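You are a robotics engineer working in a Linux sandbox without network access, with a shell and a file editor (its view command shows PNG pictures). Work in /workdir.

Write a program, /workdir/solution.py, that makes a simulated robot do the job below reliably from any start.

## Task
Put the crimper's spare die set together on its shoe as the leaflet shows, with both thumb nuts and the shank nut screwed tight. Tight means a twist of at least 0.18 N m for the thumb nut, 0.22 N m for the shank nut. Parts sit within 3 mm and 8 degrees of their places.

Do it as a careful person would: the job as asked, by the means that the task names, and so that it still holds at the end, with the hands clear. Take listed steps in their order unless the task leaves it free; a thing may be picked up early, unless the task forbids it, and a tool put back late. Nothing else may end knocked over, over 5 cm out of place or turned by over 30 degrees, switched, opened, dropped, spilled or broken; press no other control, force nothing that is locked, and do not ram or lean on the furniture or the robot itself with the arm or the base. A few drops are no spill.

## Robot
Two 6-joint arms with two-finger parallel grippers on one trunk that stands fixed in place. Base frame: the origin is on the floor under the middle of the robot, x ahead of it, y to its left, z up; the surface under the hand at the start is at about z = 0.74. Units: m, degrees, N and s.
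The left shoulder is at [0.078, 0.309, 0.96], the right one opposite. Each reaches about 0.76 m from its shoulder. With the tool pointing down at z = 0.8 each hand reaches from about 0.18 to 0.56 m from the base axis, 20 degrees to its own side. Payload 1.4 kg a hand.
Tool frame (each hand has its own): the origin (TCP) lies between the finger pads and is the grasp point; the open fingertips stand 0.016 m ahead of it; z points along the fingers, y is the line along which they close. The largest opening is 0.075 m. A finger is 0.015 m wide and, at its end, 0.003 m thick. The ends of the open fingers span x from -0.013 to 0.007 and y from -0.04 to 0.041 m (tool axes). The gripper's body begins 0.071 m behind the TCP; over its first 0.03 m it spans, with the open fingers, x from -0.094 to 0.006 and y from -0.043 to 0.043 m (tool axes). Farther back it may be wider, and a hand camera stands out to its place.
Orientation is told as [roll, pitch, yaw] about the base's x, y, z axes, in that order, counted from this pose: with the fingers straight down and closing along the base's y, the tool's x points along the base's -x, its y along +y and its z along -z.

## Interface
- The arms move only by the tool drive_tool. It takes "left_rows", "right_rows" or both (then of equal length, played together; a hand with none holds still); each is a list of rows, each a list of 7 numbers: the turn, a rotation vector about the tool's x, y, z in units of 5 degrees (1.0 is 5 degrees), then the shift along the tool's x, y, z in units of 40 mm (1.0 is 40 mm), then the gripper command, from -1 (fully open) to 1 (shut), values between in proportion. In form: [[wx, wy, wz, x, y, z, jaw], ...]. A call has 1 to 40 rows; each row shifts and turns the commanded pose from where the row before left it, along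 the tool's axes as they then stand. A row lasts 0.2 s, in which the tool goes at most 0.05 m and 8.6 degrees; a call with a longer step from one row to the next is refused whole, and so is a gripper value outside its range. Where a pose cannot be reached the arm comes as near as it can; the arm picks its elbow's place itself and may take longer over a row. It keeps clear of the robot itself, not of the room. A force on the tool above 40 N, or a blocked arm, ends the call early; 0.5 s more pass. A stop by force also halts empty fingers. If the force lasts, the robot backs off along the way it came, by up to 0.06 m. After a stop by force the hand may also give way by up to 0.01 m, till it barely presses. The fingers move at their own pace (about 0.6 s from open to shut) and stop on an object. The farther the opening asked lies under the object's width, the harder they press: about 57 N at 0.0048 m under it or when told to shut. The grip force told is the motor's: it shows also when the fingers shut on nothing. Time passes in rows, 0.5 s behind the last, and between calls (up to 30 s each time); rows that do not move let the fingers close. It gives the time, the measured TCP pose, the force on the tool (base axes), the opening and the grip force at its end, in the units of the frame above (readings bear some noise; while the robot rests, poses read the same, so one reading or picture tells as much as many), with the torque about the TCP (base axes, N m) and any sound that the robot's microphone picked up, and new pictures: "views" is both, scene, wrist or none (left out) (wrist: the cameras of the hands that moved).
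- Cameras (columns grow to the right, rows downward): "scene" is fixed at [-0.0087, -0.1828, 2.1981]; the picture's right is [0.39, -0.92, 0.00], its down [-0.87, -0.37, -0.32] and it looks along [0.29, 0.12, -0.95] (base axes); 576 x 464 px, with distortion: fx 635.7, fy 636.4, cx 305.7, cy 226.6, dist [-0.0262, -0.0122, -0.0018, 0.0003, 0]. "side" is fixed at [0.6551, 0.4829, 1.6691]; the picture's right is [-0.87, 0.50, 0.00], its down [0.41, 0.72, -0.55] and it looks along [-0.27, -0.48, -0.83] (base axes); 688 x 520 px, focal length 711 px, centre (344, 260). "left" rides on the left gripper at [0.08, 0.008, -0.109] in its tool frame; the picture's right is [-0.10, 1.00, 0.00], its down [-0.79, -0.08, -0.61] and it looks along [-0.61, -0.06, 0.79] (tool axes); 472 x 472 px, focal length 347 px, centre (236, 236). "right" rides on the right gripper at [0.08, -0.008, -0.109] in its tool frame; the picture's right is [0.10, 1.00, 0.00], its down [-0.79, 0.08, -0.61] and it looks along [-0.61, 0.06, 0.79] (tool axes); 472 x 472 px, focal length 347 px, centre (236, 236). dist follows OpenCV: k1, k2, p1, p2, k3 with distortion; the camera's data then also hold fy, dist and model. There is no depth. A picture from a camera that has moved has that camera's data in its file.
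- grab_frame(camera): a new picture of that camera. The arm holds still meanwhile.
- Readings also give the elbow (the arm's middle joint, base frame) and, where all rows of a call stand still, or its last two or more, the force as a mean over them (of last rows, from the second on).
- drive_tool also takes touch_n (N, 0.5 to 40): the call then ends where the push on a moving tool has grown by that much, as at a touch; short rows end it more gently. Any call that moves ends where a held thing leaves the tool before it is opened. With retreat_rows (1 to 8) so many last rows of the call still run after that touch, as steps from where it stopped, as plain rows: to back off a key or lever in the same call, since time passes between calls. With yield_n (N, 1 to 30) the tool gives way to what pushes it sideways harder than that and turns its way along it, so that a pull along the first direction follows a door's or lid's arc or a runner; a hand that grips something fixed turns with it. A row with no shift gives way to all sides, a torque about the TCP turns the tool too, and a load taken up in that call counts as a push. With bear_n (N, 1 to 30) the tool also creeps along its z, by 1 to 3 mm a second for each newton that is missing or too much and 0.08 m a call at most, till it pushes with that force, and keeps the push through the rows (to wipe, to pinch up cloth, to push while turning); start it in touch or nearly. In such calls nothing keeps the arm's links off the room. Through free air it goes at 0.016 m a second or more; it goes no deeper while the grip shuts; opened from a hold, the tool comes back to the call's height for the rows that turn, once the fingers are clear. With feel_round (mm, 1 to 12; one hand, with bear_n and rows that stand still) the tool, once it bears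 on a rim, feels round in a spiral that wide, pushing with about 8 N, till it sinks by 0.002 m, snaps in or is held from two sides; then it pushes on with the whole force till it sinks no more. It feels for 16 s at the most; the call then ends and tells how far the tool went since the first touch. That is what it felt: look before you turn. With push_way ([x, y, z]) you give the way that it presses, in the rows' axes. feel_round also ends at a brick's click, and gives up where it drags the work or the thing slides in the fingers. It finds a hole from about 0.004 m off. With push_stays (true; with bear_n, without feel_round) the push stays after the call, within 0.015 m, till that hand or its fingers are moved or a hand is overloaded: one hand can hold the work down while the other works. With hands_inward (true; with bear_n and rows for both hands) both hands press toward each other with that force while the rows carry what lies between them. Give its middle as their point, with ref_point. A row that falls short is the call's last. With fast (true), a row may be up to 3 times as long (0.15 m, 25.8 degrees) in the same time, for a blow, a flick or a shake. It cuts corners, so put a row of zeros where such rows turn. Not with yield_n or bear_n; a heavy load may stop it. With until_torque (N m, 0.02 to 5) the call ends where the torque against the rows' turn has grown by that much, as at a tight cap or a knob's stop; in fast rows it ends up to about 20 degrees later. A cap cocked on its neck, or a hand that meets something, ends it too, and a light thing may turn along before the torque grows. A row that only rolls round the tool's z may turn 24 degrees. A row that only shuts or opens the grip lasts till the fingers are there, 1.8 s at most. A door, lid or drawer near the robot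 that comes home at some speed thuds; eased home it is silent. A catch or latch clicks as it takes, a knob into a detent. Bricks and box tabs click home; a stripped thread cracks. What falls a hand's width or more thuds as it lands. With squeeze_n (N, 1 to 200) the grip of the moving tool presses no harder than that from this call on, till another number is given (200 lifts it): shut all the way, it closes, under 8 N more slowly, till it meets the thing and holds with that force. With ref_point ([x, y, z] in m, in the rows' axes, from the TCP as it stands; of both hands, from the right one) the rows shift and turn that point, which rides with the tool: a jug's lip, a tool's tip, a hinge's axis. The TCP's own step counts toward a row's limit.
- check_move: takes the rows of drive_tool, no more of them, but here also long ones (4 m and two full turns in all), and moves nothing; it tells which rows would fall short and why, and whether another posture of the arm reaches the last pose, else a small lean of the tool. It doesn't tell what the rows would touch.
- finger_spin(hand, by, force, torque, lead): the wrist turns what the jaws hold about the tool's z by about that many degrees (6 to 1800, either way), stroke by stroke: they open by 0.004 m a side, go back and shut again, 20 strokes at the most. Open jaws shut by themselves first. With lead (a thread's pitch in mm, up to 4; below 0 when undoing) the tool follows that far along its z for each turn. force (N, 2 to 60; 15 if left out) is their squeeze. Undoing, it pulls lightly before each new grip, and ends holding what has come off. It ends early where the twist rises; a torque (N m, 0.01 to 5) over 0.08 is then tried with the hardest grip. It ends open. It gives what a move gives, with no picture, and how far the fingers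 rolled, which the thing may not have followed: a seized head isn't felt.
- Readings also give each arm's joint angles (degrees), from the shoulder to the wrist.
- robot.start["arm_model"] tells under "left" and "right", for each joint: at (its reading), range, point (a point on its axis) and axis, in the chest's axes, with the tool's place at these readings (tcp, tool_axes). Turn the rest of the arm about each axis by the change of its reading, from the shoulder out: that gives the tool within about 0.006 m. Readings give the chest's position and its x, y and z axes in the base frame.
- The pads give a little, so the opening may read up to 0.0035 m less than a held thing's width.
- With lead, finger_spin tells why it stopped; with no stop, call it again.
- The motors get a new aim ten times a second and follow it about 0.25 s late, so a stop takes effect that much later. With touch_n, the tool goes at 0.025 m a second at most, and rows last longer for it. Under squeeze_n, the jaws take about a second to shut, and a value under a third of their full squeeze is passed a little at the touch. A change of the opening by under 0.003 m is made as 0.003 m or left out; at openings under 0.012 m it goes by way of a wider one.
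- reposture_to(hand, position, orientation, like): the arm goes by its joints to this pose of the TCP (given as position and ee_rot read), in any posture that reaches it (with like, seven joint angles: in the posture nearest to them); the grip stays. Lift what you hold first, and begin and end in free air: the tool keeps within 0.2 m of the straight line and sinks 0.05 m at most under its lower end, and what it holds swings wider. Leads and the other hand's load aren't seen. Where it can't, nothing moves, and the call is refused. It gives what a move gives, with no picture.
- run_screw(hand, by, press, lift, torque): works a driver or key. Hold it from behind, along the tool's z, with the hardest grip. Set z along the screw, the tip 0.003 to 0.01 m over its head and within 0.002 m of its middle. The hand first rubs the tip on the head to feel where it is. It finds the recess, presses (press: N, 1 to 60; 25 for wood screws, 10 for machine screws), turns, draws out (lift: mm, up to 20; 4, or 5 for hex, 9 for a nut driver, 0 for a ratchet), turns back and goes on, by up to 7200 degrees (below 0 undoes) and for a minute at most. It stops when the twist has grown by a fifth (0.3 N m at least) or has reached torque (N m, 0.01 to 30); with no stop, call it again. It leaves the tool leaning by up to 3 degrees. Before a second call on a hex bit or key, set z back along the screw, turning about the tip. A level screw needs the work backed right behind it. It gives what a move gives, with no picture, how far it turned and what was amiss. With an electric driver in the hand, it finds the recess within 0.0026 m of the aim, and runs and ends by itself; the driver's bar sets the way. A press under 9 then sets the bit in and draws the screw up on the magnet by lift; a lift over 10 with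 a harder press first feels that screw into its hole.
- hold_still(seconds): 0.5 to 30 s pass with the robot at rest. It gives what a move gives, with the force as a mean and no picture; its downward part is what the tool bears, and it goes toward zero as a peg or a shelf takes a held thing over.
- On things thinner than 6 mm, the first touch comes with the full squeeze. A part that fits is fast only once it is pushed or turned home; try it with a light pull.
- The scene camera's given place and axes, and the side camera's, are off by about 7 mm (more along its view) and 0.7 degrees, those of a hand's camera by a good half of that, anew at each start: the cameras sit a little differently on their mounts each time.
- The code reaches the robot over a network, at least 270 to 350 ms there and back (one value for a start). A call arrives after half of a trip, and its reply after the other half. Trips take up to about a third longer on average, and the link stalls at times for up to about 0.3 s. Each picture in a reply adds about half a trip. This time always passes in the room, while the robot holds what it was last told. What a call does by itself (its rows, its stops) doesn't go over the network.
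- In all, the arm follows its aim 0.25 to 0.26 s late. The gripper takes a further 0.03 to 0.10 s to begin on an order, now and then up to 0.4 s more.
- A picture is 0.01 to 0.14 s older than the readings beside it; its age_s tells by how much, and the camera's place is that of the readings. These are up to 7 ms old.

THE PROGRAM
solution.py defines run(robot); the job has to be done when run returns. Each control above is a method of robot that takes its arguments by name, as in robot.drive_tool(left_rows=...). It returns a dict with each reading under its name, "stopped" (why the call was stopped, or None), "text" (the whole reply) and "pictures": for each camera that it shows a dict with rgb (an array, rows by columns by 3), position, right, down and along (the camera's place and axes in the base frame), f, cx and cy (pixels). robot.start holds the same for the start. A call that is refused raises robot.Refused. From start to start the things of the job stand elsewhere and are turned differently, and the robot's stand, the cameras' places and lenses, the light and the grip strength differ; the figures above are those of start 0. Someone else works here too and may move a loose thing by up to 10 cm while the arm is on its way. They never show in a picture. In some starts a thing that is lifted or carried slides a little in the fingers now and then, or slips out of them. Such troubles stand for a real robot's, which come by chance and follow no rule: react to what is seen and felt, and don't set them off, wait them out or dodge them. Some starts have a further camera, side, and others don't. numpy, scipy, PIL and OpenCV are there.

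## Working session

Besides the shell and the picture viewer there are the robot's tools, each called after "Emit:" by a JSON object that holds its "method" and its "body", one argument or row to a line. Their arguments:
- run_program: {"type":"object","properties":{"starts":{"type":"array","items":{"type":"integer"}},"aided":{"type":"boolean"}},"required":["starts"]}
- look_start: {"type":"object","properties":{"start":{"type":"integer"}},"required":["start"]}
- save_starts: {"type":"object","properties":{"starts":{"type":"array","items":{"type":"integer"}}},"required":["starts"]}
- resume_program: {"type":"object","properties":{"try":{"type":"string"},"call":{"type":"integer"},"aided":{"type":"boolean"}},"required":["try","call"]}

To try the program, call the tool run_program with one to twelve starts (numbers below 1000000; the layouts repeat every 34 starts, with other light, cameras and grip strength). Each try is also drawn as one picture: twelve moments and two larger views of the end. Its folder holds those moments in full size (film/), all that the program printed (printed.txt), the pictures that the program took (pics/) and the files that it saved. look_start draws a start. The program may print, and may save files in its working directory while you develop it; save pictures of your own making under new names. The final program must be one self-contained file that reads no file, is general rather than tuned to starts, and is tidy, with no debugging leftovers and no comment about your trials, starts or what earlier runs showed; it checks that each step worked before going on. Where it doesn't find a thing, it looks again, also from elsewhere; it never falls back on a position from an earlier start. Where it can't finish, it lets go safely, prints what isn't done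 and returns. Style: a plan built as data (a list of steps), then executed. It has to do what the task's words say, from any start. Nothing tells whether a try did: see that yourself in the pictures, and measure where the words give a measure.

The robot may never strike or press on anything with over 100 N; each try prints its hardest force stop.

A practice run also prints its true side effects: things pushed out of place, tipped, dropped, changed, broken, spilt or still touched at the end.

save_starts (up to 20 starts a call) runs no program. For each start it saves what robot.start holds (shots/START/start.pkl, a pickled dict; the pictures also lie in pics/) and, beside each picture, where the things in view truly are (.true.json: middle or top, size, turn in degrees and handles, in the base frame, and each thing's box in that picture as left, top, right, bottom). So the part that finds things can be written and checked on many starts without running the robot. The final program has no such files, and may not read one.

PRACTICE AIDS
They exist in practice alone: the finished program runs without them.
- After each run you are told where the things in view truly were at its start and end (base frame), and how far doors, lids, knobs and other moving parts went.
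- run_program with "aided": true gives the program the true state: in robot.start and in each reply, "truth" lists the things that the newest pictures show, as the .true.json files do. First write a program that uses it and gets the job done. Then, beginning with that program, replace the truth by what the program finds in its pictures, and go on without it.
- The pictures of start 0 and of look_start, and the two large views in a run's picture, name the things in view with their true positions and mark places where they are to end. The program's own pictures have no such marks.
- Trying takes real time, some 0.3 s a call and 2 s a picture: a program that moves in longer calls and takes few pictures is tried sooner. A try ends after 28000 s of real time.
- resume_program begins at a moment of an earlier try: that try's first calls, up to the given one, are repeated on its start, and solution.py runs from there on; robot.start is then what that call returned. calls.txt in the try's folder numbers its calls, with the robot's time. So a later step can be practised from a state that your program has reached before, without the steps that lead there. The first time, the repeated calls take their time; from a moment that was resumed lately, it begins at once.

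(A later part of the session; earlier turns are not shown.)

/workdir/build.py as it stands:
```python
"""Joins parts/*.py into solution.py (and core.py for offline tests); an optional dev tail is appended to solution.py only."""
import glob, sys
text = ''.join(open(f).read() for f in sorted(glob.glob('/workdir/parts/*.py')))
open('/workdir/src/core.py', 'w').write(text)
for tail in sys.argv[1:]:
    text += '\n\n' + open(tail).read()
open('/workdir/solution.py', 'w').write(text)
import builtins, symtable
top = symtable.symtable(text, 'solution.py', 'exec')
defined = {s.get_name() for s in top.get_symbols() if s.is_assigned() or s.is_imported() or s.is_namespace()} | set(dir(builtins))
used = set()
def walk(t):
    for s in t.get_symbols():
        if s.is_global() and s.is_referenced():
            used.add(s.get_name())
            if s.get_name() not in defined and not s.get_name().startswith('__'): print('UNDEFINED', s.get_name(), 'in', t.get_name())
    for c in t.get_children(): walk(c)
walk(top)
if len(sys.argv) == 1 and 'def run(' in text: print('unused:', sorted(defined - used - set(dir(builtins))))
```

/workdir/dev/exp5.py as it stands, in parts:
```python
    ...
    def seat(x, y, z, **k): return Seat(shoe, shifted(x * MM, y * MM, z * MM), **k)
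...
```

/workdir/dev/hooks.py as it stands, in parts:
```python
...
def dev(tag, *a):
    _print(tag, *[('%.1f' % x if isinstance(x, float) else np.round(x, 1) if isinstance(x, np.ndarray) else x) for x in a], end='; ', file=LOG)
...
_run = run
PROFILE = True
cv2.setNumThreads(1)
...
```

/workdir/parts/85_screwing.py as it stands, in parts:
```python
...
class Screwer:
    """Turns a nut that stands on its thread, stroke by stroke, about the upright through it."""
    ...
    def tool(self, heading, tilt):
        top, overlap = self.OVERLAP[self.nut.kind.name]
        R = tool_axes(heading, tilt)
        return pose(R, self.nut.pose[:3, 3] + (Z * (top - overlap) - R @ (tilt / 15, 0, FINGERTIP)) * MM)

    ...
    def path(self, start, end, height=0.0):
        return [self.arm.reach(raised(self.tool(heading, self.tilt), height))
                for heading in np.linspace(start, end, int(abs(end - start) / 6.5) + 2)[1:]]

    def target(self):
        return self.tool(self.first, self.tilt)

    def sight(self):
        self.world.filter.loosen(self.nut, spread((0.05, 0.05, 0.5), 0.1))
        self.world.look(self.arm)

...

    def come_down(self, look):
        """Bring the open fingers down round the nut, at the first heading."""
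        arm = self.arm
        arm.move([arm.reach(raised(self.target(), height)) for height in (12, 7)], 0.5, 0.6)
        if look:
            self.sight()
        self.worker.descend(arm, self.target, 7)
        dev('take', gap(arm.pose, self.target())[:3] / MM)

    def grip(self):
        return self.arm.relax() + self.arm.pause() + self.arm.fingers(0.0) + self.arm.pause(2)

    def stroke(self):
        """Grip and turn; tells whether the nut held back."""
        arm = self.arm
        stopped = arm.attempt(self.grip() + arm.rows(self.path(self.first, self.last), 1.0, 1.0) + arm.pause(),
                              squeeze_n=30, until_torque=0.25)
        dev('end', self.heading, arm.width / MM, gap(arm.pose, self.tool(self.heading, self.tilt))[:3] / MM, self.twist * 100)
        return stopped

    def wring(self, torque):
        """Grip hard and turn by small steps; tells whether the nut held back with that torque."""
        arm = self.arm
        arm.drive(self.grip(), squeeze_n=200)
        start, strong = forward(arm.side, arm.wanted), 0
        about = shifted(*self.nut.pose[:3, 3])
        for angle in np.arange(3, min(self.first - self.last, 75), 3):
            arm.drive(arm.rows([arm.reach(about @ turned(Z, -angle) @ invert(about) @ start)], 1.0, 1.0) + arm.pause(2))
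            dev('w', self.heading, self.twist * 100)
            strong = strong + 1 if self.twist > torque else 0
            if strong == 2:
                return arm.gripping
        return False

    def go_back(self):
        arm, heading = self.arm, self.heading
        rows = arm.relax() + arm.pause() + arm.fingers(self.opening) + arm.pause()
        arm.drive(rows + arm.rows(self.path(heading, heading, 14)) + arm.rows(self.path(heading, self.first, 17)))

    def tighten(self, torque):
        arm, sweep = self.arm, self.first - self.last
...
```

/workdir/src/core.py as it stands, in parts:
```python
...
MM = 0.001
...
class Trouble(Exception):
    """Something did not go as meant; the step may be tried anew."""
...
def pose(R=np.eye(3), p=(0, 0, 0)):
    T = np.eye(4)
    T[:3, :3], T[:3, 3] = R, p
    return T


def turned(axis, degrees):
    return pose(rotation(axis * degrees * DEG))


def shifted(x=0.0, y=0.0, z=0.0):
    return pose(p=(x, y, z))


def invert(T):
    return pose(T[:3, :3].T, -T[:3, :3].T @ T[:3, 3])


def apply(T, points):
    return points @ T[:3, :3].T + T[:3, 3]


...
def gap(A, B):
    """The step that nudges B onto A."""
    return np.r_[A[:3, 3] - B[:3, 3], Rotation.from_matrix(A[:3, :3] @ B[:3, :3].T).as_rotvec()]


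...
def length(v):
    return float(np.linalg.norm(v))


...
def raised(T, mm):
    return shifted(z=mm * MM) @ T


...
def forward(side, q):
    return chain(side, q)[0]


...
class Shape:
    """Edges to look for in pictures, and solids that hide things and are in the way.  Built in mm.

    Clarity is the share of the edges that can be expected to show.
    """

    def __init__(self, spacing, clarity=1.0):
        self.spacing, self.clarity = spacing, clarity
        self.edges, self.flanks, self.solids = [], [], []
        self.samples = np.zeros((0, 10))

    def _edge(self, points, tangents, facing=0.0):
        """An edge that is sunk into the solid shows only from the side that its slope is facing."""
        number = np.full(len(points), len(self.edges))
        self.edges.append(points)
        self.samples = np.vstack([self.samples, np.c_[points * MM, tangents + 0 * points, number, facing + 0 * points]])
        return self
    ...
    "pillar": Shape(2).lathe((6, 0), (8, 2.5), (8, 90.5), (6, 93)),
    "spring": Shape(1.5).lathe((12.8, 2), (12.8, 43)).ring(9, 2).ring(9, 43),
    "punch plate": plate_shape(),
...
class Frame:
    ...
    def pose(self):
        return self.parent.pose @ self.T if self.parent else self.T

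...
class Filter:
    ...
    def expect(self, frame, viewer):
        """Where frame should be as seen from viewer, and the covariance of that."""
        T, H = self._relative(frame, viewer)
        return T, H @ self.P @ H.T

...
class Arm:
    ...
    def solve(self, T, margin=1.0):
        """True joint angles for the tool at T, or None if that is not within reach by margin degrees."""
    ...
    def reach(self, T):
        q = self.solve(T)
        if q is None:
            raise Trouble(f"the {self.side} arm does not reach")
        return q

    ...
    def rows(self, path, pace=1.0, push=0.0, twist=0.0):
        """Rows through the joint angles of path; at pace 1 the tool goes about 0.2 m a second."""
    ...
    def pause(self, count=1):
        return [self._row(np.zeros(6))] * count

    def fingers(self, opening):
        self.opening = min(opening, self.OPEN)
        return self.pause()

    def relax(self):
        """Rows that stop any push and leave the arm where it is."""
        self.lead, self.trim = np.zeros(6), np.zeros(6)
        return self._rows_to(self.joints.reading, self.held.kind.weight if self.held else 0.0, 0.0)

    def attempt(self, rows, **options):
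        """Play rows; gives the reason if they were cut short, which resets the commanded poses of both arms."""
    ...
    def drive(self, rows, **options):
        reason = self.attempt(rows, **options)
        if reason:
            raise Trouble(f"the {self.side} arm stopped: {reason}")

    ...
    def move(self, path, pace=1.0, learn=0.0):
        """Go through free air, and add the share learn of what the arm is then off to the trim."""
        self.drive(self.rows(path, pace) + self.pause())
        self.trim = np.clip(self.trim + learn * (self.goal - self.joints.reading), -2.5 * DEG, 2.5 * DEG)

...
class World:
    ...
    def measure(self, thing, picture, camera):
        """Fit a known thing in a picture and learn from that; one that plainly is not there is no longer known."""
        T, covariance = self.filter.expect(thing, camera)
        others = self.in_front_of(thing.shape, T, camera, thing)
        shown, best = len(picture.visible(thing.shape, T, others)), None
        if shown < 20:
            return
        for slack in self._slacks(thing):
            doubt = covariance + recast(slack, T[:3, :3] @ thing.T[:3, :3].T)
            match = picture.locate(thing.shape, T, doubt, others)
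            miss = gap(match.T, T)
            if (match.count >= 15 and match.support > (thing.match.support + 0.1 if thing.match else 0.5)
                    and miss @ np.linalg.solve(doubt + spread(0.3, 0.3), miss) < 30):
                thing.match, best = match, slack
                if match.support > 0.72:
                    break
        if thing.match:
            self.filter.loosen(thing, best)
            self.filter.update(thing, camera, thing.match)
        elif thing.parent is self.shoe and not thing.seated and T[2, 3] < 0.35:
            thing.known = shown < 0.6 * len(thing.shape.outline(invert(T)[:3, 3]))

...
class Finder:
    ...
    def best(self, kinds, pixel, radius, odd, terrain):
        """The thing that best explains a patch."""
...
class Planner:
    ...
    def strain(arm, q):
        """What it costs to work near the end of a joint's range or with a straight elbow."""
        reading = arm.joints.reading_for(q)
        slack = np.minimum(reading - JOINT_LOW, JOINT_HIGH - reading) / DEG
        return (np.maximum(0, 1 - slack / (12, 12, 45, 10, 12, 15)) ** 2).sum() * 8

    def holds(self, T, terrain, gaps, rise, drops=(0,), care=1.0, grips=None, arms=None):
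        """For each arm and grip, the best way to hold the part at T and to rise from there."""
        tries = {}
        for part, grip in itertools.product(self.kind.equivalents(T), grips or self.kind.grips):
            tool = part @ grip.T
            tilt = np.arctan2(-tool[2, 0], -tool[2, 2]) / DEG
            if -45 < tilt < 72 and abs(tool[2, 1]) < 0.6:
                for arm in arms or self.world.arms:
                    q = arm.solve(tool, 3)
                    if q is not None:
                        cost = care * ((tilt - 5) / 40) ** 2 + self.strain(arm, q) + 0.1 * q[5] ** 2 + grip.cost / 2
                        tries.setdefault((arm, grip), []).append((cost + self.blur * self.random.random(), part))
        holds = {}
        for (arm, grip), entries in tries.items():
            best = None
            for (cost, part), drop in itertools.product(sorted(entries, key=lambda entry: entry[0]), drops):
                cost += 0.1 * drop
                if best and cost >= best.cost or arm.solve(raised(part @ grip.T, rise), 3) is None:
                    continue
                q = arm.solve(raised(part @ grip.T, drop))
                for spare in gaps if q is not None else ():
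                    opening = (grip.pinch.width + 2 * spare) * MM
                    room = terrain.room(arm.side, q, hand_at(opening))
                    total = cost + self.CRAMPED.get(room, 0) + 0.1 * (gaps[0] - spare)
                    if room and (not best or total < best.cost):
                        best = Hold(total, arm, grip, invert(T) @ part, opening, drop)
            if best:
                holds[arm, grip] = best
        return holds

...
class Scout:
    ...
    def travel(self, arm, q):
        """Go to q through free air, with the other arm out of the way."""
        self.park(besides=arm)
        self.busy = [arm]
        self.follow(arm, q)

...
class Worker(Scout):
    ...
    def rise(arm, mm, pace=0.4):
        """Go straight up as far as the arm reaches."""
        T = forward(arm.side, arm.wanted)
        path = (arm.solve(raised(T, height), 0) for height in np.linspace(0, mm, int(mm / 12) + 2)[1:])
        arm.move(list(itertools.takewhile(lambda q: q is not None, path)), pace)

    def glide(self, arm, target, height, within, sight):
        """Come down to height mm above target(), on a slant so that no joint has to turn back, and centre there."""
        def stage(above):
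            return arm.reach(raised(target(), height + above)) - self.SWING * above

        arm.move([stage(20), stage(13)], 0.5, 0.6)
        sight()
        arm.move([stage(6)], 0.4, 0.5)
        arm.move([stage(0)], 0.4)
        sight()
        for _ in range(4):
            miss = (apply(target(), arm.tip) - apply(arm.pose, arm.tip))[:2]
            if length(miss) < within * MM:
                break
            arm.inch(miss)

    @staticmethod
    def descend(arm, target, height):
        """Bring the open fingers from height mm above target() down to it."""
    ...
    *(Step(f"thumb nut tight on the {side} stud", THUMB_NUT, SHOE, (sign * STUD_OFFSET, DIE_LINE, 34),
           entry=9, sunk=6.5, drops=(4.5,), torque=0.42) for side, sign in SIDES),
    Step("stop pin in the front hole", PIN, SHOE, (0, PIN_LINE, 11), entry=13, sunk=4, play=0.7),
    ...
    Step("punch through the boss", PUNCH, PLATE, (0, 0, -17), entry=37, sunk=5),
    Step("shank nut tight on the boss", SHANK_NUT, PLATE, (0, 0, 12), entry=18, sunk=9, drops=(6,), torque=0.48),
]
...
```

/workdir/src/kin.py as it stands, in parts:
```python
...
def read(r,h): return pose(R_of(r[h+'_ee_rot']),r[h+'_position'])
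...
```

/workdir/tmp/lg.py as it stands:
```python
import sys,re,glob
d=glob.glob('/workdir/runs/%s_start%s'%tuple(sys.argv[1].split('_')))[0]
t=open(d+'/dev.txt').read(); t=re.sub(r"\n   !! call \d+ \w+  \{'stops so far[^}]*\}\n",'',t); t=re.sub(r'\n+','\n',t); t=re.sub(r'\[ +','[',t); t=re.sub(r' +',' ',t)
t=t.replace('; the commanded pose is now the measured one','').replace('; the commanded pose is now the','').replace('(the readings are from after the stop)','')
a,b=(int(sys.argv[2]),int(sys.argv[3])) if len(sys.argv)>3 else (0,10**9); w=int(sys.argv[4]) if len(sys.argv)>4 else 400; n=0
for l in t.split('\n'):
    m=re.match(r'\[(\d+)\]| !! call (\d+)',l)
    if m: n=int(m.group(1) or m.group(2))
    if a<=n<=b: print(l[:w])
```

```bash
cd /workdir && python - <<'E'
def sub(f,a,b,n=1):
    s=open(f).read(); assert s.count(a)>=1,(f,a); open(f,'w').write(s.replace(a,b))
open('tmp/ed.py','w').write('''def sub(f,a,b):
    f='/workdir/'+f if '/' in f else __import__('glob').glob('/workdir/parts/%s*'%f)[0]
    s=open(f).read(); assert s.count(a)==1,(f,s.count(a),a); open(f,'w').write(s.replace(a,b))
''')
import sys; sys.path.insert(0,'tmp')
from ed import sub
sub('20','''    Clarity is the share of the edges that can be expected to show.
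    """

    def __init__(self, spacing, clarity=1.0):
        self.spacing, self.clarity = spacing, clarity
''','''    Clarity is the share of the edges that can be expected to show, roughness how far the true ones stray from them.
    """

    def __init__(self, spacing, clarity=1.0, roughness=0.0):
        self.spacing, self.clarity, self.roughness = spacing, clarity, roughness
''')
sub('20','"spring": Shape(1.5)','"spring": Shape(1.5, roughness=1.5)')
sub('60','''        T, covariance = self.filter.expect(thing, camera)
        others =''','''        T, covariance = self.filter.expect(thing, camera)
        while thing.shape.roughness * MM * picture.focal[0] > 1.4 * max(length(apply(T, thing.kind.middle)), 0.1):
            picture = picture.halved
        others =''')
sub('80','''        arm.move([stage(0)], 0.4)
        sight()
        for _ in range(4):
''','''        arm.move([stage(0)], 0.4)
        sight()
        self.centre(arm, target, within)

    @staticmethod
    def centre(arm, target, within):
        for _ in range(4):
''')
sub('70','''                if best and cost >= best.cost or arm.solve(raised(part @ grip.T, rise), 3) is None:
                    continue
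''','''                risen = None if best and cost >= best.cost else arm.solve(raised(part @ grip.T, rise), 3)
                if risen is None:
                    continue
                cost += 0.25 * self.strain(arm, risen)
''')
s=open('parts/85_screwing.py').read()
i=s.index('    def come_down')
s=s[:i]+'''    def come_down(self, look):
        """Bring the open fingers down round the nut, at the first heading."""
        arm = self.arm
        arm.move([arm.reach(raised(self.target(), height)) for height in (12, 8)], 0.5, 0.6)
        if look:
            self.sight()
        self.worker.centre(arm, self.target, 2)
        self.worker.descend(arm, self.target, 8)
        miss = gap(arm.pose, self.target())[:3] / MM
        dev('\\nz', gap(self.nut.pose, self.seat.pose)[2] / MM, 'take', miss)
        if length(miss[:2]) > 4.5 or miss[2] > 3:
            raise Trouble(f"the fingers do not get round the {self.nut.kind.name}")

    def grip(self):
        return self.arm.relax() + self.arm.pause() + self.arm.fingers(0.0) + self.arm.pause(2)

    def check_grip(self):
        if not self.arm.gripping:
            raise Trouble(f"the fingers have come off the {self.nut.kind.name}")

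    def stroke(self):
        """Grip and turn; tells whether the nut held back."""
        arm = self.arm
        stopped = arm.attempt(self.grip() + arm.rows(self.path(self.first, self.last), 1.0, 1.0) + arm.pause(),
                              squeeze_n=200, until_torque=0.2)
        dev('end', self.heading, arm.width / MM, gap(arm.pose, self.tool(self.heading, self.tilt))[:3] / MM, self.twist * 100)
        self.check_grip()
        return bool(stopped) or self.twist > 0.17

    def wring(self, torque):
        """Grip and turn by small steps; tells whether the nut held back with that torque."""
        arm = self.arm
        arm.drive(self.grip())
        start, strong = forward(arm.side, arm.wanted), 0
        about = shifted(*self.nut.pose[:3, 3])
        for angle in np.arange(2.5, min(self.first - self.last, 50), 2.5):
            self.check_grip()
            arm.drive(arm.rows([arm.reach(about @ turned(Z, -angle) @ invert(about) @ start)], 1.0, 1.0) + arm.pause(2))
            dev('w', self.heading, self.twist * 100)
            strong = strong + 1 if self.twist > torque else 0
            if strong == 2:
                return True
        return False

    def let_go(self):
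        arm, heading = self.arm, self.heading
        return arm.relax() + arm.pause() + arm.fingers(self.opening) + arm.pause() + arm.rows(self.path(heading, heading, 14))

    def tighten(self, torque):
        arm, sweep = self.arm, self.first - self.last
        dev('\\nSCREW', arm.side, 'tilt', self.tilt, 'sweep', self.first, self.last)
        self.worker.travel(arm, arm.reach(raised(self.target(), 27)))
        arm.opening, arm.pinch = self.opening, self.pinch
        held_back = False
        for count in range(int(14 * 360 / sweep)):
            self.come_down(held_back or count % 2 == 0)
            if held_back and self.wring(torque):
                arm.drive(self.let_go())
                self.worker.rise(arm, 15)
                return self.sight()
            held_back = held_back or self.stroke()
            arm.drive(self.let_go() + arm.rows(self.path(self.heading, self.first, 17)))
        raise Trouble(f"the {self.nut.kind.name} does not come tight")
'''
s=s.replace("held_back = held_back or self.stroke()","held_back = self.twist > 0.17 if held_back else self.stroke()")
open('parts/85_screwing.py','w').write(s)
sub('90','torque=0.42','torque=0.36'); sub('90','torque=0.48','torque=0.42')
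sub('dev/hooks.py','PROFILE = True','PROFILE = False')
open('dev/undo.py','w').write('''
_tighten = Screwer.tighten
def tighten_and_probe(self, torque):
    _tighten(self, torque)
    arm = self.arm; first = self.first; self.first = (self.first + self.last) / 2
    arm.move(self.path(self.heading, self.first, 25)); self.come_down(True)
    arm.drive(self.grip()); start = forward(arm.side, arm.wanted); about = shifted(*self.nut.pose[:3, 3]); dev('\\nUNDO', self.twist * 100)
    for angle in np.arange(1.5, 45, 1.5):
        arm.drive(arm.rows([arm.reach(about @ turned(Z, angle) @ invert(about) @ start)], 1.0, 1.0) + arm.pause(2)); dev('u', self.heading, self.twist * 100)
    arm.drive(self.let_go()); self.worker.rise(arm, 15); self.first = first
    _tighten(self, torque)
Screwer.tighten = tighten_and_probe
''')
E
python build.py dev/hooks.py dev/undo.py
```

```text
(no output)
```

Emit:
{"method": "run_program", "body": {
  "starts": [0,5,8,13]
}}

```text
start 0: the program ran to its end; ended at 2753 s after 1488 calls; force stops 0; side effects: none; picture: runs/024_start0/film.png
truly, at the start (base frame, m): die block middle [0.33, -0.025, 0.751], turned -141.0 degrees; die clamp middle [0.293, -0.155, 0.745], turned 105.0 degrees; guide pillar middle [0.374, 0.202, 0.794], turned -85.0 degrees; die spring middle [0.651, 0.165, 0.762], turned 100.0 degrees; die clamp middle [0.252, -0.231, 0.745], turned -107.0 degrees; guide pillar middle [0.381, 0.112, 0.794], turned -85.0 degrees; die spring middle [0.455, 0.068, 0.762], turned 119.0 degrees; strip stop pin middle [0.434, 0.267, 0.753], turned 73.0 degrees; punch plate middle [0.528, -0.388, 0.763], turned 100.0 degrees; curling punch middle [0.255, -0.007, 0.763], turned -169.0 degrees; thumb nut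 middle [0.351, -0.1, 0.747], turned -93.0 degrees; thumb nut middle [0.386, -0.542, 0.747], turned 0.0 degrees; shank nut middle [0.254, -0.439, 0.757], turned -132.0 degrees; die parts board middle [0.372, -0.345, 0.744], turned -90.0 degrees; pin holder middle [0.338, 0.154, 0.754], turned -85.0 degrees; plate rest middle [0.529, -0.329, 0.747], turned -86.0 degrees
truly, at the end (base frame, m): die block middle [0.437, -0.08, 0.769], turned 90.0 degrees; die clamp middle [0.436, -0.048, 0.769], turned 90.0 degrees; guide pillar middle [0.436, -0.156, 0.79], turned 169.0 degrees; die spring middle [0.436, -0.156, 0.786], turned 102.0 degrees; die clamp middle [0.437, -0.111, 0.769], turned -90.0 degrees; guide pillar middle [0.438, -0.004, 0.79], turned -124.0 degrees; die spring middle [0.438, -0.004, 0.786], turned 123.0 degrees; strip stop pin middle [0.4, -0.08, 0.764], turned 73.0 degrees; punch plate middle [0.437, -0.08, 0.819], turned -92.0 degrees; curling punch middle [0.437, -0.079, 0.815], turned 130.0 degrees; thumb nut middle [0.437, -0.049, 0.781], turned -9.0 degrees; thumb nut middle [0.437, -0.111, 0.781], turned 105.0 degrees; shank nut middle [0.437, -0.08, 0.843], turned 67.0 degrees; die parts board middle [0.372, -0.345, 0.744], turned -90.0 degrees
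[611] thumb nut tight on the left stud: the thumb nut does not come tight
[745] thumb nut tight on the right stud: the fingers do not get round the thumb nut
cpu 186

start 5: the program ran to its end; ended at 1270 s after 490 calls; force stops 0; side effects: none; picture: runs/024_start5/film.png
truly, at the start (base frame, m): die block middle [0.512, -0.22, 0.759], turned -19.0 degrees; die clamp middle [0.439, 0.044, 0.745], turned 96.0 degrees; guide pillar middle [0.589, 0.392, 0.794], turned -80.0 degrees; die spring middle [0.501, 0.138, 0.762], turned 82.0 degrees; die clamp middle [0.395, -0.138, 0.75], turned 95.0 degrees; guide pillar middle [0.605, 0.304, 0.794], turned -80.0 degrees; die spring middle [0.446, 0.416, 0.762], turned -10.0 degrees; strip stop pin middle [0.681, 0.42, 0.753], turned 146.0 degrees; punch plate middle [0.69, -0.332, 0.76], turned -62.0 degrees; curling punch middle [0.427, 0.177, 0.763], turned 99.0 degrees; thumb nut middle [0.414, -0.321, 0.747], turned 165.0 degrees; thumb nut middle [0.716, -0.087, 0.747], turned 178.0 degrees; shank nut middle [0.492, -0.342, 0.757], turned 135.0 degrees; die parts board middle [0.48, -0.175, 0.744], turned -86.0 degrees; pin holder middle [0.558, 0.341, 0.754], turned -80.0 degrees
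truly, at the end (base frame, m): die block middle [0.587, 0.07, 0.769], turned -90.0 degrees; die clamp middle [0.587, 0.101, 0.769], turned -90.0 degrees; guide pillar middle [0.589, 0.392, 0.794], turned -80.0 degrees; die spring middle [0.412, 0.26, 0.753], turned -63.0 degrees; die clamp middle [0.587, 0.04, 0.769], turned -90.0 degrees; guide pillar middle [0.605, 0.304, 0.794], turned -80.0 degrees; die spring middle [0.446, 0.416, 0.762], turned -10.0 degrees; strip stop pin middle [0.681, 0.42, 0.753], turned 146.0 degrees; punch plate middle [0.69, -0.332, 0.76], turned -62.0 degrees; curling punch middle [0.427, 0.177, 0.763], turned 99.0 degrees; thumb nut middle [0.414, -0.321, 0.747], turned 165.0 degrees; thumb nut middle [0.716, -0.087, 0.747], turned 178.0 degrees; shank nut middle [0.492, -0.342, 0.757], turned 135.0 degrees
[248] thumb nut tight on the left stud: no way to take the punch plate to its place
[254] thumb nut tight on the left stud: the thumb nut is not where it was
[263] thumb nut tight on the left stud: the thumb nut is not where it was
[272] thumb nut tight on the left stud: the right arm does not reach
[279] thumb nut tight on the left stud: no way to take the punch plate to its place
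[301] thumb nut tight on the left stud: the left arm stopped: stopped in row 5 (left hand): the held thing left the tool; the commanded pose is now the measured one
[316] thumb nut tight on the left stud: no way to take the punch plate to its place
[487] Stopped, because no way to take the punch plate to its place.  Not done: thumb nut tight on the left stud; thumb nut tight on the right stud; stop pin in the front hole; pillar in the left hole; pillar in the right hole; spring over the left pillar; spring over the right pillar; punch plate on the pillars; punch through the boss; shank nut tight on the boss.
cpu 404

start 8: the program ran to its end; ended at 2469 s after 1152 calls; force stops 0; side effects: none; picture: runs/024_start8/film.png
truly, at the start (base frame, m): die block middle [0.284, -0.272, 0.757], turned 111.0 degrees; die clamp middle [0.28, -0.152, 0.745], turned -160.0 degrees; guide pillar middle [0.536, 0.275, 0.794], turned -87.0 degrees; die spring middle [0.514, 0.04, 0.762], turned 20.0 degrees; die clamp middle [0.398, -0.497, 0.745], turned 40.0 degrees; guide pillar middle [0.541, 0.185, 0.794], turned -87.0 degrees; die spring middle [0.34, -0.004, 0.762], turned 127.0 degrees; strip stop pin middle [0.502, -0.005, 0.747], turned -76.0 degrees; punch plate middle [0.518, -0.185, 0.757], turned -102.0 degrees; curling punch middle [0.43, 0.175, 0.763], turned -173.0 degrees; thumb nut middle [0.567, -0.447, 0.747], turned 8.0 degrees; thumb nut middle [0.278, -0.425, 0.747], turned 117.0 degrees; shank nut middle [0.35, -0.113, 0.757], turned -100.0 degrees; die parts board middle [0.372, -0.345, 0.744], turned -90.0 degrees; pin holder middle [0.499, 0.227, 0.754], turned -87.0 degrees; plate rest middle [0.535, -0.322, 0.747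], turned -89.0 degrees
truly, at the end (base frame, m): die block middle [0.437, -0.08, 0.769], turned 90.0 degrees; die clamp middle [0.436, -0.049, 0.769], turned -90.0 degrees; guide pillar middle [0.536, 0.275, 0.794], turned -87.0 degrees; die spring middle [0.263, -0.171, 0.762], turned 6.0 degrees; die clamp middle [0.437, -0.111, 0.769], turned 90.0 degrees; guide pillar middle [0.541, 0.185, 0.794], turned -87.0 degrees; die spring middle [0.34, -0.031, 0.762], turned -73.0 degrees; strip stop pin middle [0.502, -0.005, 0.747], turned -76.0 degrees; punch plate middle [0.282, 0.059, 0.75], turned -119.0 degrees; curling punch middle [0.43, 0.175, 0.763], turned -173.0 degrees; thumb nut middle [0.437, -0.111, 0.781], turned 4.0 degrees; thumb nut middle [0.437, -0.049, 0.781], turned -159.0 degrees; shank nut middle [0.35, -0.113, 0.757], turned -100.0 degrees; die parts board middle [0.372, -0.345, 0.744], turned -90.0 degrees
[466] thumb nut tight on the right stud: the fingers do not get round the thumb nut
[480] thumb nut tight on the right stud: the fingers do not get round the thumb nut
[1149] Stopped, because it does not stay in its place.  Not done: stop pin in the front hole; pillar in the left hole; pillar in the right hole; spring over the left pillar; spring over the right pillar; punch plate on the pillars; punch through the boss; shank nut tight on the boss.
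cpu 456

start 13: the program ran to its end; ended at 2660 s after 1419 calls; force stops 0; side effects: none; picture: runs/024_start13/film.png
truly, at the start (base frame, m): die block middle [0.292, -0.31, 0.751], turned -156.0 degrees; die clamp middle [0.397, -0.151, 0.745], turned 171.0 degrees; guide pillar middle [0.444, 0.321, 0.794], turned -58.0 degrees; die spring middle [0.581, -0.115, 0.762], turned 155.0 degrees; die clamp middle [0.29, -0.162, 0.745], turned -1.0 degrees; guide pillar middle [0.492, 0.245, 0.794], turned -58.0 degrees; die spring middle [0.588, 0.019, 0.762], turned 113.0 degrees; strip stop pin middle [0.44, 0.125, 0.753], turned -87.0 degrees; punch plate middle [0.455, -0.459, 0.756], turned -129.0 degrees; curling punch middle [0.506, 0.279, 0.763], turned 110.0 degrees; thumb nut middle [0.349, 0.106, 0.747], turned 155.0 degrees; thumb nut middle [0.292, -0.366, 0.747], turned 12.0 degrees; shank nut middle [0.363, -0.277, 0.765], turned 157.0 degrees; die parts board middle [0.429, -0.307, 0.744], turned -99.0 degrees; pin holder middle [0.434, 0.262, 0.754], turned -58.0 degrees; plate rest middle [0.567, -0.295, 0.747], turned -90.0 degrees
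truly, at the end (base frame, m): die block middle [0.487, -0.03, 0.769], turned -90.0 degrees; die clamp middle [0.486, 0.001, 0.769], turned -89.0 degrees; guide pillar middle [0.486, -0.106, 0.79], turned 169.0 degrees; die spring middle [0.486, -0.106, 0.786], turned -113.0 degrees; die clamp middle [0.487, -0.06, 0.769], turned 90.0 degrees; guide pillar middle [0.488, 0.046, 0.79], turned -12.0 degrees; die spring middle [0.488, 0.046, 0.786], turned 111.0 degrees; strip stop pin middle [0.45, -0.03, 0.764], turned 18.0 degrees; punch plate middle [0.487, -0.03, 0.819], turned -92.0 degrees; thumb nut middle [0.487, 0.001, 0.781], turned 164.0 degrees; thumb nut middle [0.487, -0.061, 0.781], turned -44.0 degrees; shank nut middle [0.487, -0.03, 0.843], turned 3.0 degrees
[198] thumb nut tight on the left stud: the fingers have come off the thumb nut
[388] thumb nut tight on the left stud: the fingers do not get round the thumb nut
[1212] shank nut tight on the boss: the fingers do not get round the shank nut
cpu 167
```

```bash
cd /workdir; python tmp/lg.py 024_0 170 900 620 | cut -c1-620
```

```text
[182] place direct cost 0.7 drop 4.5 width 24.1 slid [-0.2 -0.1 0.1 0.1 0.4 -0. ]; over [-0.2 -0.6 10. -0.2 0. -0.1]; in 0 4.9; sits 0.4 5.3 0.2; 
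SCREW right tilt 0 sweep 110.0 -50.0; 
z 5.6 take [-1.5 0.2 0.4]; 
 !! call 198 drive_tool stopped in row 8 (right hand): the torque grew by the amount asked; the commanded pose is {}
end 105.4 24.1 [-0.3 1.3 0.3] -2.9; 
z 5.5 take [-1.9 -1.6 0.2]; w 109.2 5.0; w 106.8 2.0; w 104.0 5.0; w 101.8 7.0; w 99.1 4.0; w 96.6 5.0; w 94.4 6.0; w 91.5 5.0; w 89.1 1.0; w 86.7 7.0; w 84.3 4.0; w 81.9 4.0; w 79.4 5.0; w 76.7 6.0; w 74.1 2.0; w 71.8 5.0; w 69.1 2.0; w 66.7 2.0; w 64.2 2.0; 
z 5.3 take [-1. 0.7 -0.7]; 
 !! call 229 drive_tool stopped in row 7 (right hand): the torque grew by the amount asked; the commanded pose is {}
end 109.5 23.7 [-0.2 0.7 -3.1] -5.8; 
z 5.2 take [-0.3 -1.2 0.3]; w 108.9 7.1; w 106.5 2.0; w 103.9 1.0; w 101.3 2.0; w 99.2 3.1; w 96.5 -1.1; w 93.8 5.0; w 91.3 1.0; w 89.1 2.1; w 86.4 -1.0; w 83.8 3.0; w 81.3 3.0; w 78.7 2.0; w 76.8 2.1; w 73.8 5.0; w 71.4 4.0; w 68.7 -1.1; w 66.1 5.0; w 63.8 1.0; 
z 5.0 take [-1.5 -0. 0.3]; 
 !! call 260 drive_tool stopped in row 7 (right hand): the torque grew by the amount asked; the commanded pose is {}
end 108.7 24.1 [0. 0.1 -1.1] -2.0; 
z 5.0 take [2.7 2.2 -0.3]; w 109.1 4.8; w 106.1 4.0; w 103.6 5.0; w 101.1 2.0; w 98.6 1.9; w 96.6 2.9; w 94.1 4.8; w 91.5 6.0; w 88.6 5.0; w 86.2 3.9; w 84.2 3.7; w 81.2 2.0; w 78.6 4.1; w 76.1 2.0; w 73.6 5.0; w 71.0 4.0; w 68.6 -0.0; w 66.4 6.0; w 63.9 7.0; 
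z 4.8 take [-2.1 1.8 0.7]; end -49.4 23.7 [1.4 -1.7 -1.6] 3.3; 
z 4.8 take [-3.1 -0.4 0.6]; end -49.1 24.1 [0. 0.4 -1.8] 3.0; 
z 4.0 take [1.7 1.8 0.2]; 
 !! call 305 drive_tool stopped in row 28 (right hand): the torque grew by the amount asked; the commanded pose is {}
end -19.2 23.7 [-0.8 0.6 -2.2] -4.0; 
z 3.6 take [0.5 2.1 -0.1]; w 109.0 1.7; w 106.3 -3.1; w 104.4 -0.3; w 101.3 -0.1; w 99.2 2.7; w 96.4 5.0; w 93.9 4.0; w 91.9 -0.1; w 88.9 2.1; w 86.8 -1.3; w 84.0 -0.1; w 81.4 0.9; w 79.2 6.0; w 76.4 -2.1; w 74.2 -2.1; w 71.5 -2.0; w 69.0 3.9; w 66.4 1.0; w 64.0 -2.1; 
z 3.5 take [-0.7 1.8 1. ]; 
 !! call 339 drive_tool stopped in row 31 (right hand): the torque grew by the amount asked; the commanded pose is {}
end -47.2 23.7 [1. -0.5 -0.5] -0.9; 
z 3.0 take [-0.3 -0.2 0.1]; w 108.7 4.0; w 106.0 0.0; w 103.8 1.0; w 101.5 5.0; w 98.6 -0.0; w 96.5 6.0; w 93.3 -1.0; w 91.2 3.0; w 88.9 1.0; w 85.9 2.0; w 83.6 1.0; w 81.2 1.0; w 78.8 0.0; w 76.1 4.0; w 73.9 3.0; w 71.1 1.0; w 68.8 4.0; w 66.0 5.0; w 63.5 5.0; 
z 2.9 take [0.5 0.1 0.1]; 
 !! call 370 drive_tool stopped in row 7 (right hand): the torque grew by the amount asked; the commanded pose is {}
end 107.4 24.1 [-0.2 0.5 -0. ] 1.1; 
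z 2.8 take [-0.1 -0.8 0.5]; w 109.1 3.1; w 106.8 -1.9; w 104.3 7.1; w 101.9 6.1; w 99.2 6.1; w 96.4 6.0; w 94.2 4.0; w 91.4 5.0; w 89.2 3.0; w 86.6 4.0; w 84.0 -0.0; w 81.5 3.0; w 79.2 5.0; w 76.5 4.0; w 74.1 5.9; w 71.5 6.0; w 69.4 5.9; w 66.6 4.0; w 64.3 6.0; 
z 2.7 take [0.4 0.4 0.9]; 
 !! call 401 drive_tool stopped in row 7 (right hand): the torque grew by the amount asked; the commanded pose is {}
end 108.4 24.1 [-0.1 0.5 -0.1] -6.0; 
z 2.7 take [-1.6 -2.1 0.5]; w 109.0 7.0; w 106.1 6.0; w 103.7 0.0; w 101.4 2.0; w 98.6 3.0; w 96.5 3.0; w 93.6 7.0; w 91.3 4.0; w 88.6 3.0; w 86.4 5.0; w 83.7 -0.9; w 81.4 7.0; w 78.4 2.0; w 76.1 4.0; w 74.0 0.0; w 71.2 6.0; w 68.5 1.0; w 66.3 0.0; w 63.6 3.0; 
z 2.5 take [-0.4 0.4 0.8]; 
 !! call 432 drive_tool stopped in row 7 (right hand): the torque grew by the amount asked; the commanded pose is {}
end 109.1 23.7 [-0.5 1.2 -0.5] -1.9; 
z 2.5 take [0.2 0.4 0.9]; w 109.7 5.0; w 107.0 4.0; w 104.3 4.0; w 101.9 3.0; w 99.3 5.0; w 97.0 2.0; w 94.4 4.0; w 91.9 7.0; w 89.4 2.0; w 86.8 3.0; w 84.3 1.0; w 81.8 8.0; w 79.6 1.0; w 76.9 4.0; w 74.3 4.0; w 71.8 5.0; w 69.8 4.0; w 66.9 3.0; w 64.3 1.0; 
z 2.4 take [-0.3 0.6 0. ]; end -49.0 24.1 [0.6 -0.5 -2.1] 3.1; 
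z 2.4 take [-0.8 1. 1. ]; end -49.2 23.7 [1. -0.7 -1. ] 2.1; 
z 1.6 take [1.3 1.6 -0.9]; end -49.2 24.1 [0.3 -0.2 -3.5] 0.2; 
z 1.6 take [-0.8 1.7 -0.3]; 
 !! call 482 drive_tool stopped in row 10 (right hand): the torque grew by the amount asked; the commanded pose is {}
end 99.7 24.1 [-0.6 2.2 -1.5] -2.9; 
z 1.1 take [-1.8 -0.4 0.6]; w 109.4 6.9; w 106.9 2.9; w 104.6 0.9; w 102.0 0.9; w 99.0 4.0; w 96.4 4.0; w 94.0 5.0; w 92.0 4.8; w 89.0 3.0; w 86.9 5.8; w 84.3 4.9; w 81.8 1.9; w 79.2 5.0; w 76.7 4.0; w 74.1 6.0; w 71.6 6.0; w 69.2 5.1; w 66.7 4.0; w 64.0 6.0; 
z 1.1 take [-2.1 -1.8 -0.8]; 
 !! call 510 drive_tool stopped in row 8 (right hand): the torque grew by the amount asked; the commanded pose is {}
end 107.8 24.1 [0.4 -1.4 -4. ] -0.1; 
z 0.9 take [-1.4 -0.4 0.9]; w 108.5 4.0; w 106.4 4.0; w 103.9 5.0; w 101.1 4.0; w 99.0 5.9; w 96.8 10.8; w 93.9 6.0; w 91.4 -0.1; w 89.1 1.2; w 86.4 4.9; w 84.4 4.8; w 81.6 1.8; w 79.0 0.1; w 76.5 1.8; w 73.8 1.0; w 71.8 2.8; w 68.8 0.9; w 66.8 4.8; w 63.8 5.9; 
z 0.9 take [-0.2 -0.7 0.6]; 
 !! call 540 drive_tool stopped in row 8 (right hand): the torque grew by the amount asked; the commanded pose is {}
end 103.6 24.1 [0.1 -0.6 -1.1] -3.1; 
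z 0.8 take [0.4 0.8 0.4]; w 109.2 -0.1; w 107.0 4.9; w 104.3 4.9; w 101.5 9.0; w 99.3 6.0; w 96.6 6.0; w 94.0 5.0; w 91.9 0.9; w 89.0 4.0; w 86.4 3.1; w 84.2 5.0; w 81.8 5.0; w 79.6 3.0; w 77.0 5.9; w 74.1 6.0; w 71.7 2.9; w 69.1 0.0; w 66.9 5.0; w 64.1 -0.0; 
z 0.8 take [-0.6 -1.8 -0.7]; end -48.9 23.7 [-0.5 0.8 -3.7] 2.0; 
z 0.3 take [-0.3 1.2 -0.6]; end -49.2 24.1 [0.9 -0.6 -4.4] 3.0; 
z 0.3 take [2.3 2.2 0.2]; 
 !! call 585 drive_tool stopped in row 26 (right hand): the torque grew by the amount asked; the commanded pose is {}
end -6.3 24.1 [-0.3 -0. -3.5] -5.9; 
z -0.4 take [-0.1 0.6 0.1]; w 109.8 5.0; w 107.1 2.0; w 104.4 4.0; w 101.9 4.0; w 99.8 2.0; w 97.0 6.0; w 94.7 2.0; w 92.1 7.1; w 89.5 3.1; w 86.9 7.1; w 84.9 3.8; w 82.1 5.0; w 79.4 6.1; w 77.2 5.0; w 74.6 2.9; w 71.9 4.0; w 69.5 5.9; w 67.1 6.0; w 64.5 5.0; 
[611] thumb nut tight on the left stud: the thumb nut does not come tight
sits 0.4 -0.4 0.4; 
SCREW right tilt 0 sweep 110.0 -50.0; 
z -0.6 take [-0.3 0.1 0.2]; 
 !! call 620 drive_tool stopped in row 9 (right hand): the torque grew by the amount asked; the commanded pose is {}
end 96.8 23.7 [0.1 -0. -0.2] -2.1; 
z -0.6 take [0.6 1.5 -0. ]; w 109.1 2.0; w 106.8 3.0; w 104.6 7.1; w 102.1 6.9; w 99.9 12.0; w 97.5 19.0; w 95.6 24.0; w 93.2 25.9; w 91.6 28.0; w 89.4 34.0; w 87.0 41.0; w 84.5 40.9; 
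z -0.2 take [1. 1.2 0.3]; 
UNDO -2.0; u 31.3 -18.0; u 32.3 -18.0; u 34.2 -13.0; u 35.4 -21.0; u 36.9 -23.0; u 38.0 -23.0; u 39.2 -30.0; u 40.4 -33.0; u 42.1 -34.0; u 43.7 -28.1; u 45.4 -30.1; u 47.2 -22.0; u 48.9 -18.9; u 50.6 -17.1; u 52.3 -13.0; u 54.4 -11.9; u 55.7 -7.1; u 57.9 -6.0; u 59.0 -5.9; u 60.5 -4.9; u 62.4 -5.0; u 63.5 0.2; u 65.4 -2.9; u 66.4 -3.8; u 68.5 0.9; u 69.7 -6.0; u 71.2 0.1; u 72.9 -1.8; u 73.9 -1.9; 
SCREW right tilt 0 sweep 110.0 -50.0; 
z -0.1 take [-0.2 -0. -0.1]; 
 !! call 687 drive_tool stopped in row 10 (right hand): the torque grew by the amount asked; the commanded pose is {}
end 90.1 23.7 [0. 0.1 -0.2] -6.1; 
z -0.2 take [1.4 0.5 0.1]; w 110.3 8.1; w 108.1 15.0; w 106.2 18.1; w 104.3 24.1; w 101.5 31.0; w 99.7 31.0; w 97.1 35.0; w 95.3 43.2; w 93.2 44.9; sits 0.1 -0.2 0.5; 
[706] done: thumb nut tight on the left stud
sits 435.6 -34.2 0.3; 
[710] t=1292 PICK thumb nut right direct tilt 0 cost 0.4 opening 42.6; 
[723] place direct cost 0.7 drop 4.5 width 24.1 slid [1.1 -0. 0. -0. 1.1 0. ]; over [0.2 -0.4 12.3 -0.1 -0.1 0.1]; in 0 4.3; sits 0.5 5.1 0.4; 
SCREW right tilt 0 sweep 100.0 -60.0; 
z 5.3 take [4.5 2.2 -0.6]; 
[745] thumb nut tight on the right stud: the fingers do not get round the thumb nut
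sits 0.5 5.3 0.3; 
SCREW right tilt 0 sweep 100.0 -60.0; 
z 5.2 take [-0. -0.2 1.1]; 
 !! call 753 drive_tool stopped in row 26 (right hand): the torque grew by the amount asked; the commanded pose is {}
end -23.6 23.7 [-0.5 0.2 -0.4] -0.8; 
z 5.0 take [-0.2 0.7 -0.3]; w 99.0 2.0; w 96.2 2.1; w 93.8 5.1; w 91.3 -2.9; w 88.7 6.2; w 86.0 2.1; w 84.0 0.9; w 81.5 6.0; w 78.8 7.0; w 76.5 7.1; w 73.8 1.2; w 71.3 2.1; w 68.6 1.1; w 66.6 3.9; w 63.8 8.0; w 61.7 1.9; w 58.9 3.0; w 56.7 8.9; w 54.0 2.0; 
z 4.8 take [-0.4 1.4 0.9]; end -59.4 24.1 [1. -1.2 -1.2] 5.1; 
z 4.8 take [-0.4 0.8 0.1]; 
 !! call 788 drive_tool stopped in row 28 (right hand): the torque grew by the amount asked; the commanded pose is {}
end -31.8 23.7 [0.2 -0. -1.4] -3.0; 
z 4.1 take [-0.4 0. -0.2]; w 99.2 1.0; w 96.2 1.9; w 94.2 4.9; w 91.8 8.0; w 89.2 5.0; w 86.9 4.1; w 84.4 6.9; w 81.9 0.8; w 79.3 5.8; w 77.0 2.1; w 74.4 4.0; w 72.0 3.1; w 69.3 3.0; w 66.8 3.0; w 64.5 1.1; w 61.9 3.0; w 59.1 0.9; w 57.0 1.0; w 54.5 2.1; 
z 4.1 take [0.6 -0.3 -0.5]; end -59.1 23.7 [0. 0.4 -2.2] 7.0; 
z 3.6 take [-1.1 0.9 -1.1]; end -58.8 24.1 [1.2 -1.4 -2.5] -1.2; 
z 3.6 take [1.4 0.9 0.4]; end -59.0 24.1 [0.8 -1.2 -1.3] 5.0; 
z 2.8 take [-0.5 0.8 1.2]; end -59.2 23.7 [0.5 -0.6 -1.4] 0.1; 
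z 2.8 take [-0.4 0.2 0.6]; end -59.1 24.1 [0.6 -0.6 -0.8] 3.0; 
z 2.1 take [2.1 1.7 -0.1]; end -59.3 24.1 [1.1 -1.3 -1.9] 6.1; 
z 2.1 take [-1.7 -0.5 0.4]; 
 !! call 856 drive_tool stopped in row 32 (right hand): the torque grew by the amount asked; the commanded pose is {}
end -57.1 23.7 [-0.1 0.3 -1.1] -4.0; 
z 1.3 take [-1.1 -1.1 -0.1]; w 99.5 1.0; w 96.7 3.1; w 94.3 4.0; w 91.4 1.1; w 89.3 0.9; w 86.9 0.9; w 84.0 3.1; w 81.8 -1.1; w 79.3 0.9; w 76.9 0.8; w 74.4 -0.2; w 71.7 0.8; w 69.3 -1.1; w 66.6 0.8; w 64.2 2.9; w 61.7 8.2; w 58.8 2.1; w 56.5 3.0; w 54.2 4.9; 
z 1.3 take [0. -0.9 -0.8]; 
 !! call 886 drive_tool stopped in row 25 (right hand): the torque grew by the amount asked; the commanded pose is {}
end -19.9 24.1 [-1.4 0.2 -2.2] -1.1; 
z 0.9 take [-1.3 0.8 0.1]; w 99.6 5.9; w 96.8 4.1; w 94.2 7.0; w 91.8 5.9; w 88.9 5.0; w 86.6 2.0; w 84.4 1.0; w 81.8 4.0; w 79.2 5.0; w 76.6 4.0; w 74.3 2.0; w 71.8 3.0; w 69.1 9.0; w 67.0 1.0; w 64.3 5.0; w 61.5 2.0; w 59.3 5.0; w 56.7 3.0; w 54.1 8.0; 
z 0.9 take [-0.6 0.3 0.6]; 
```

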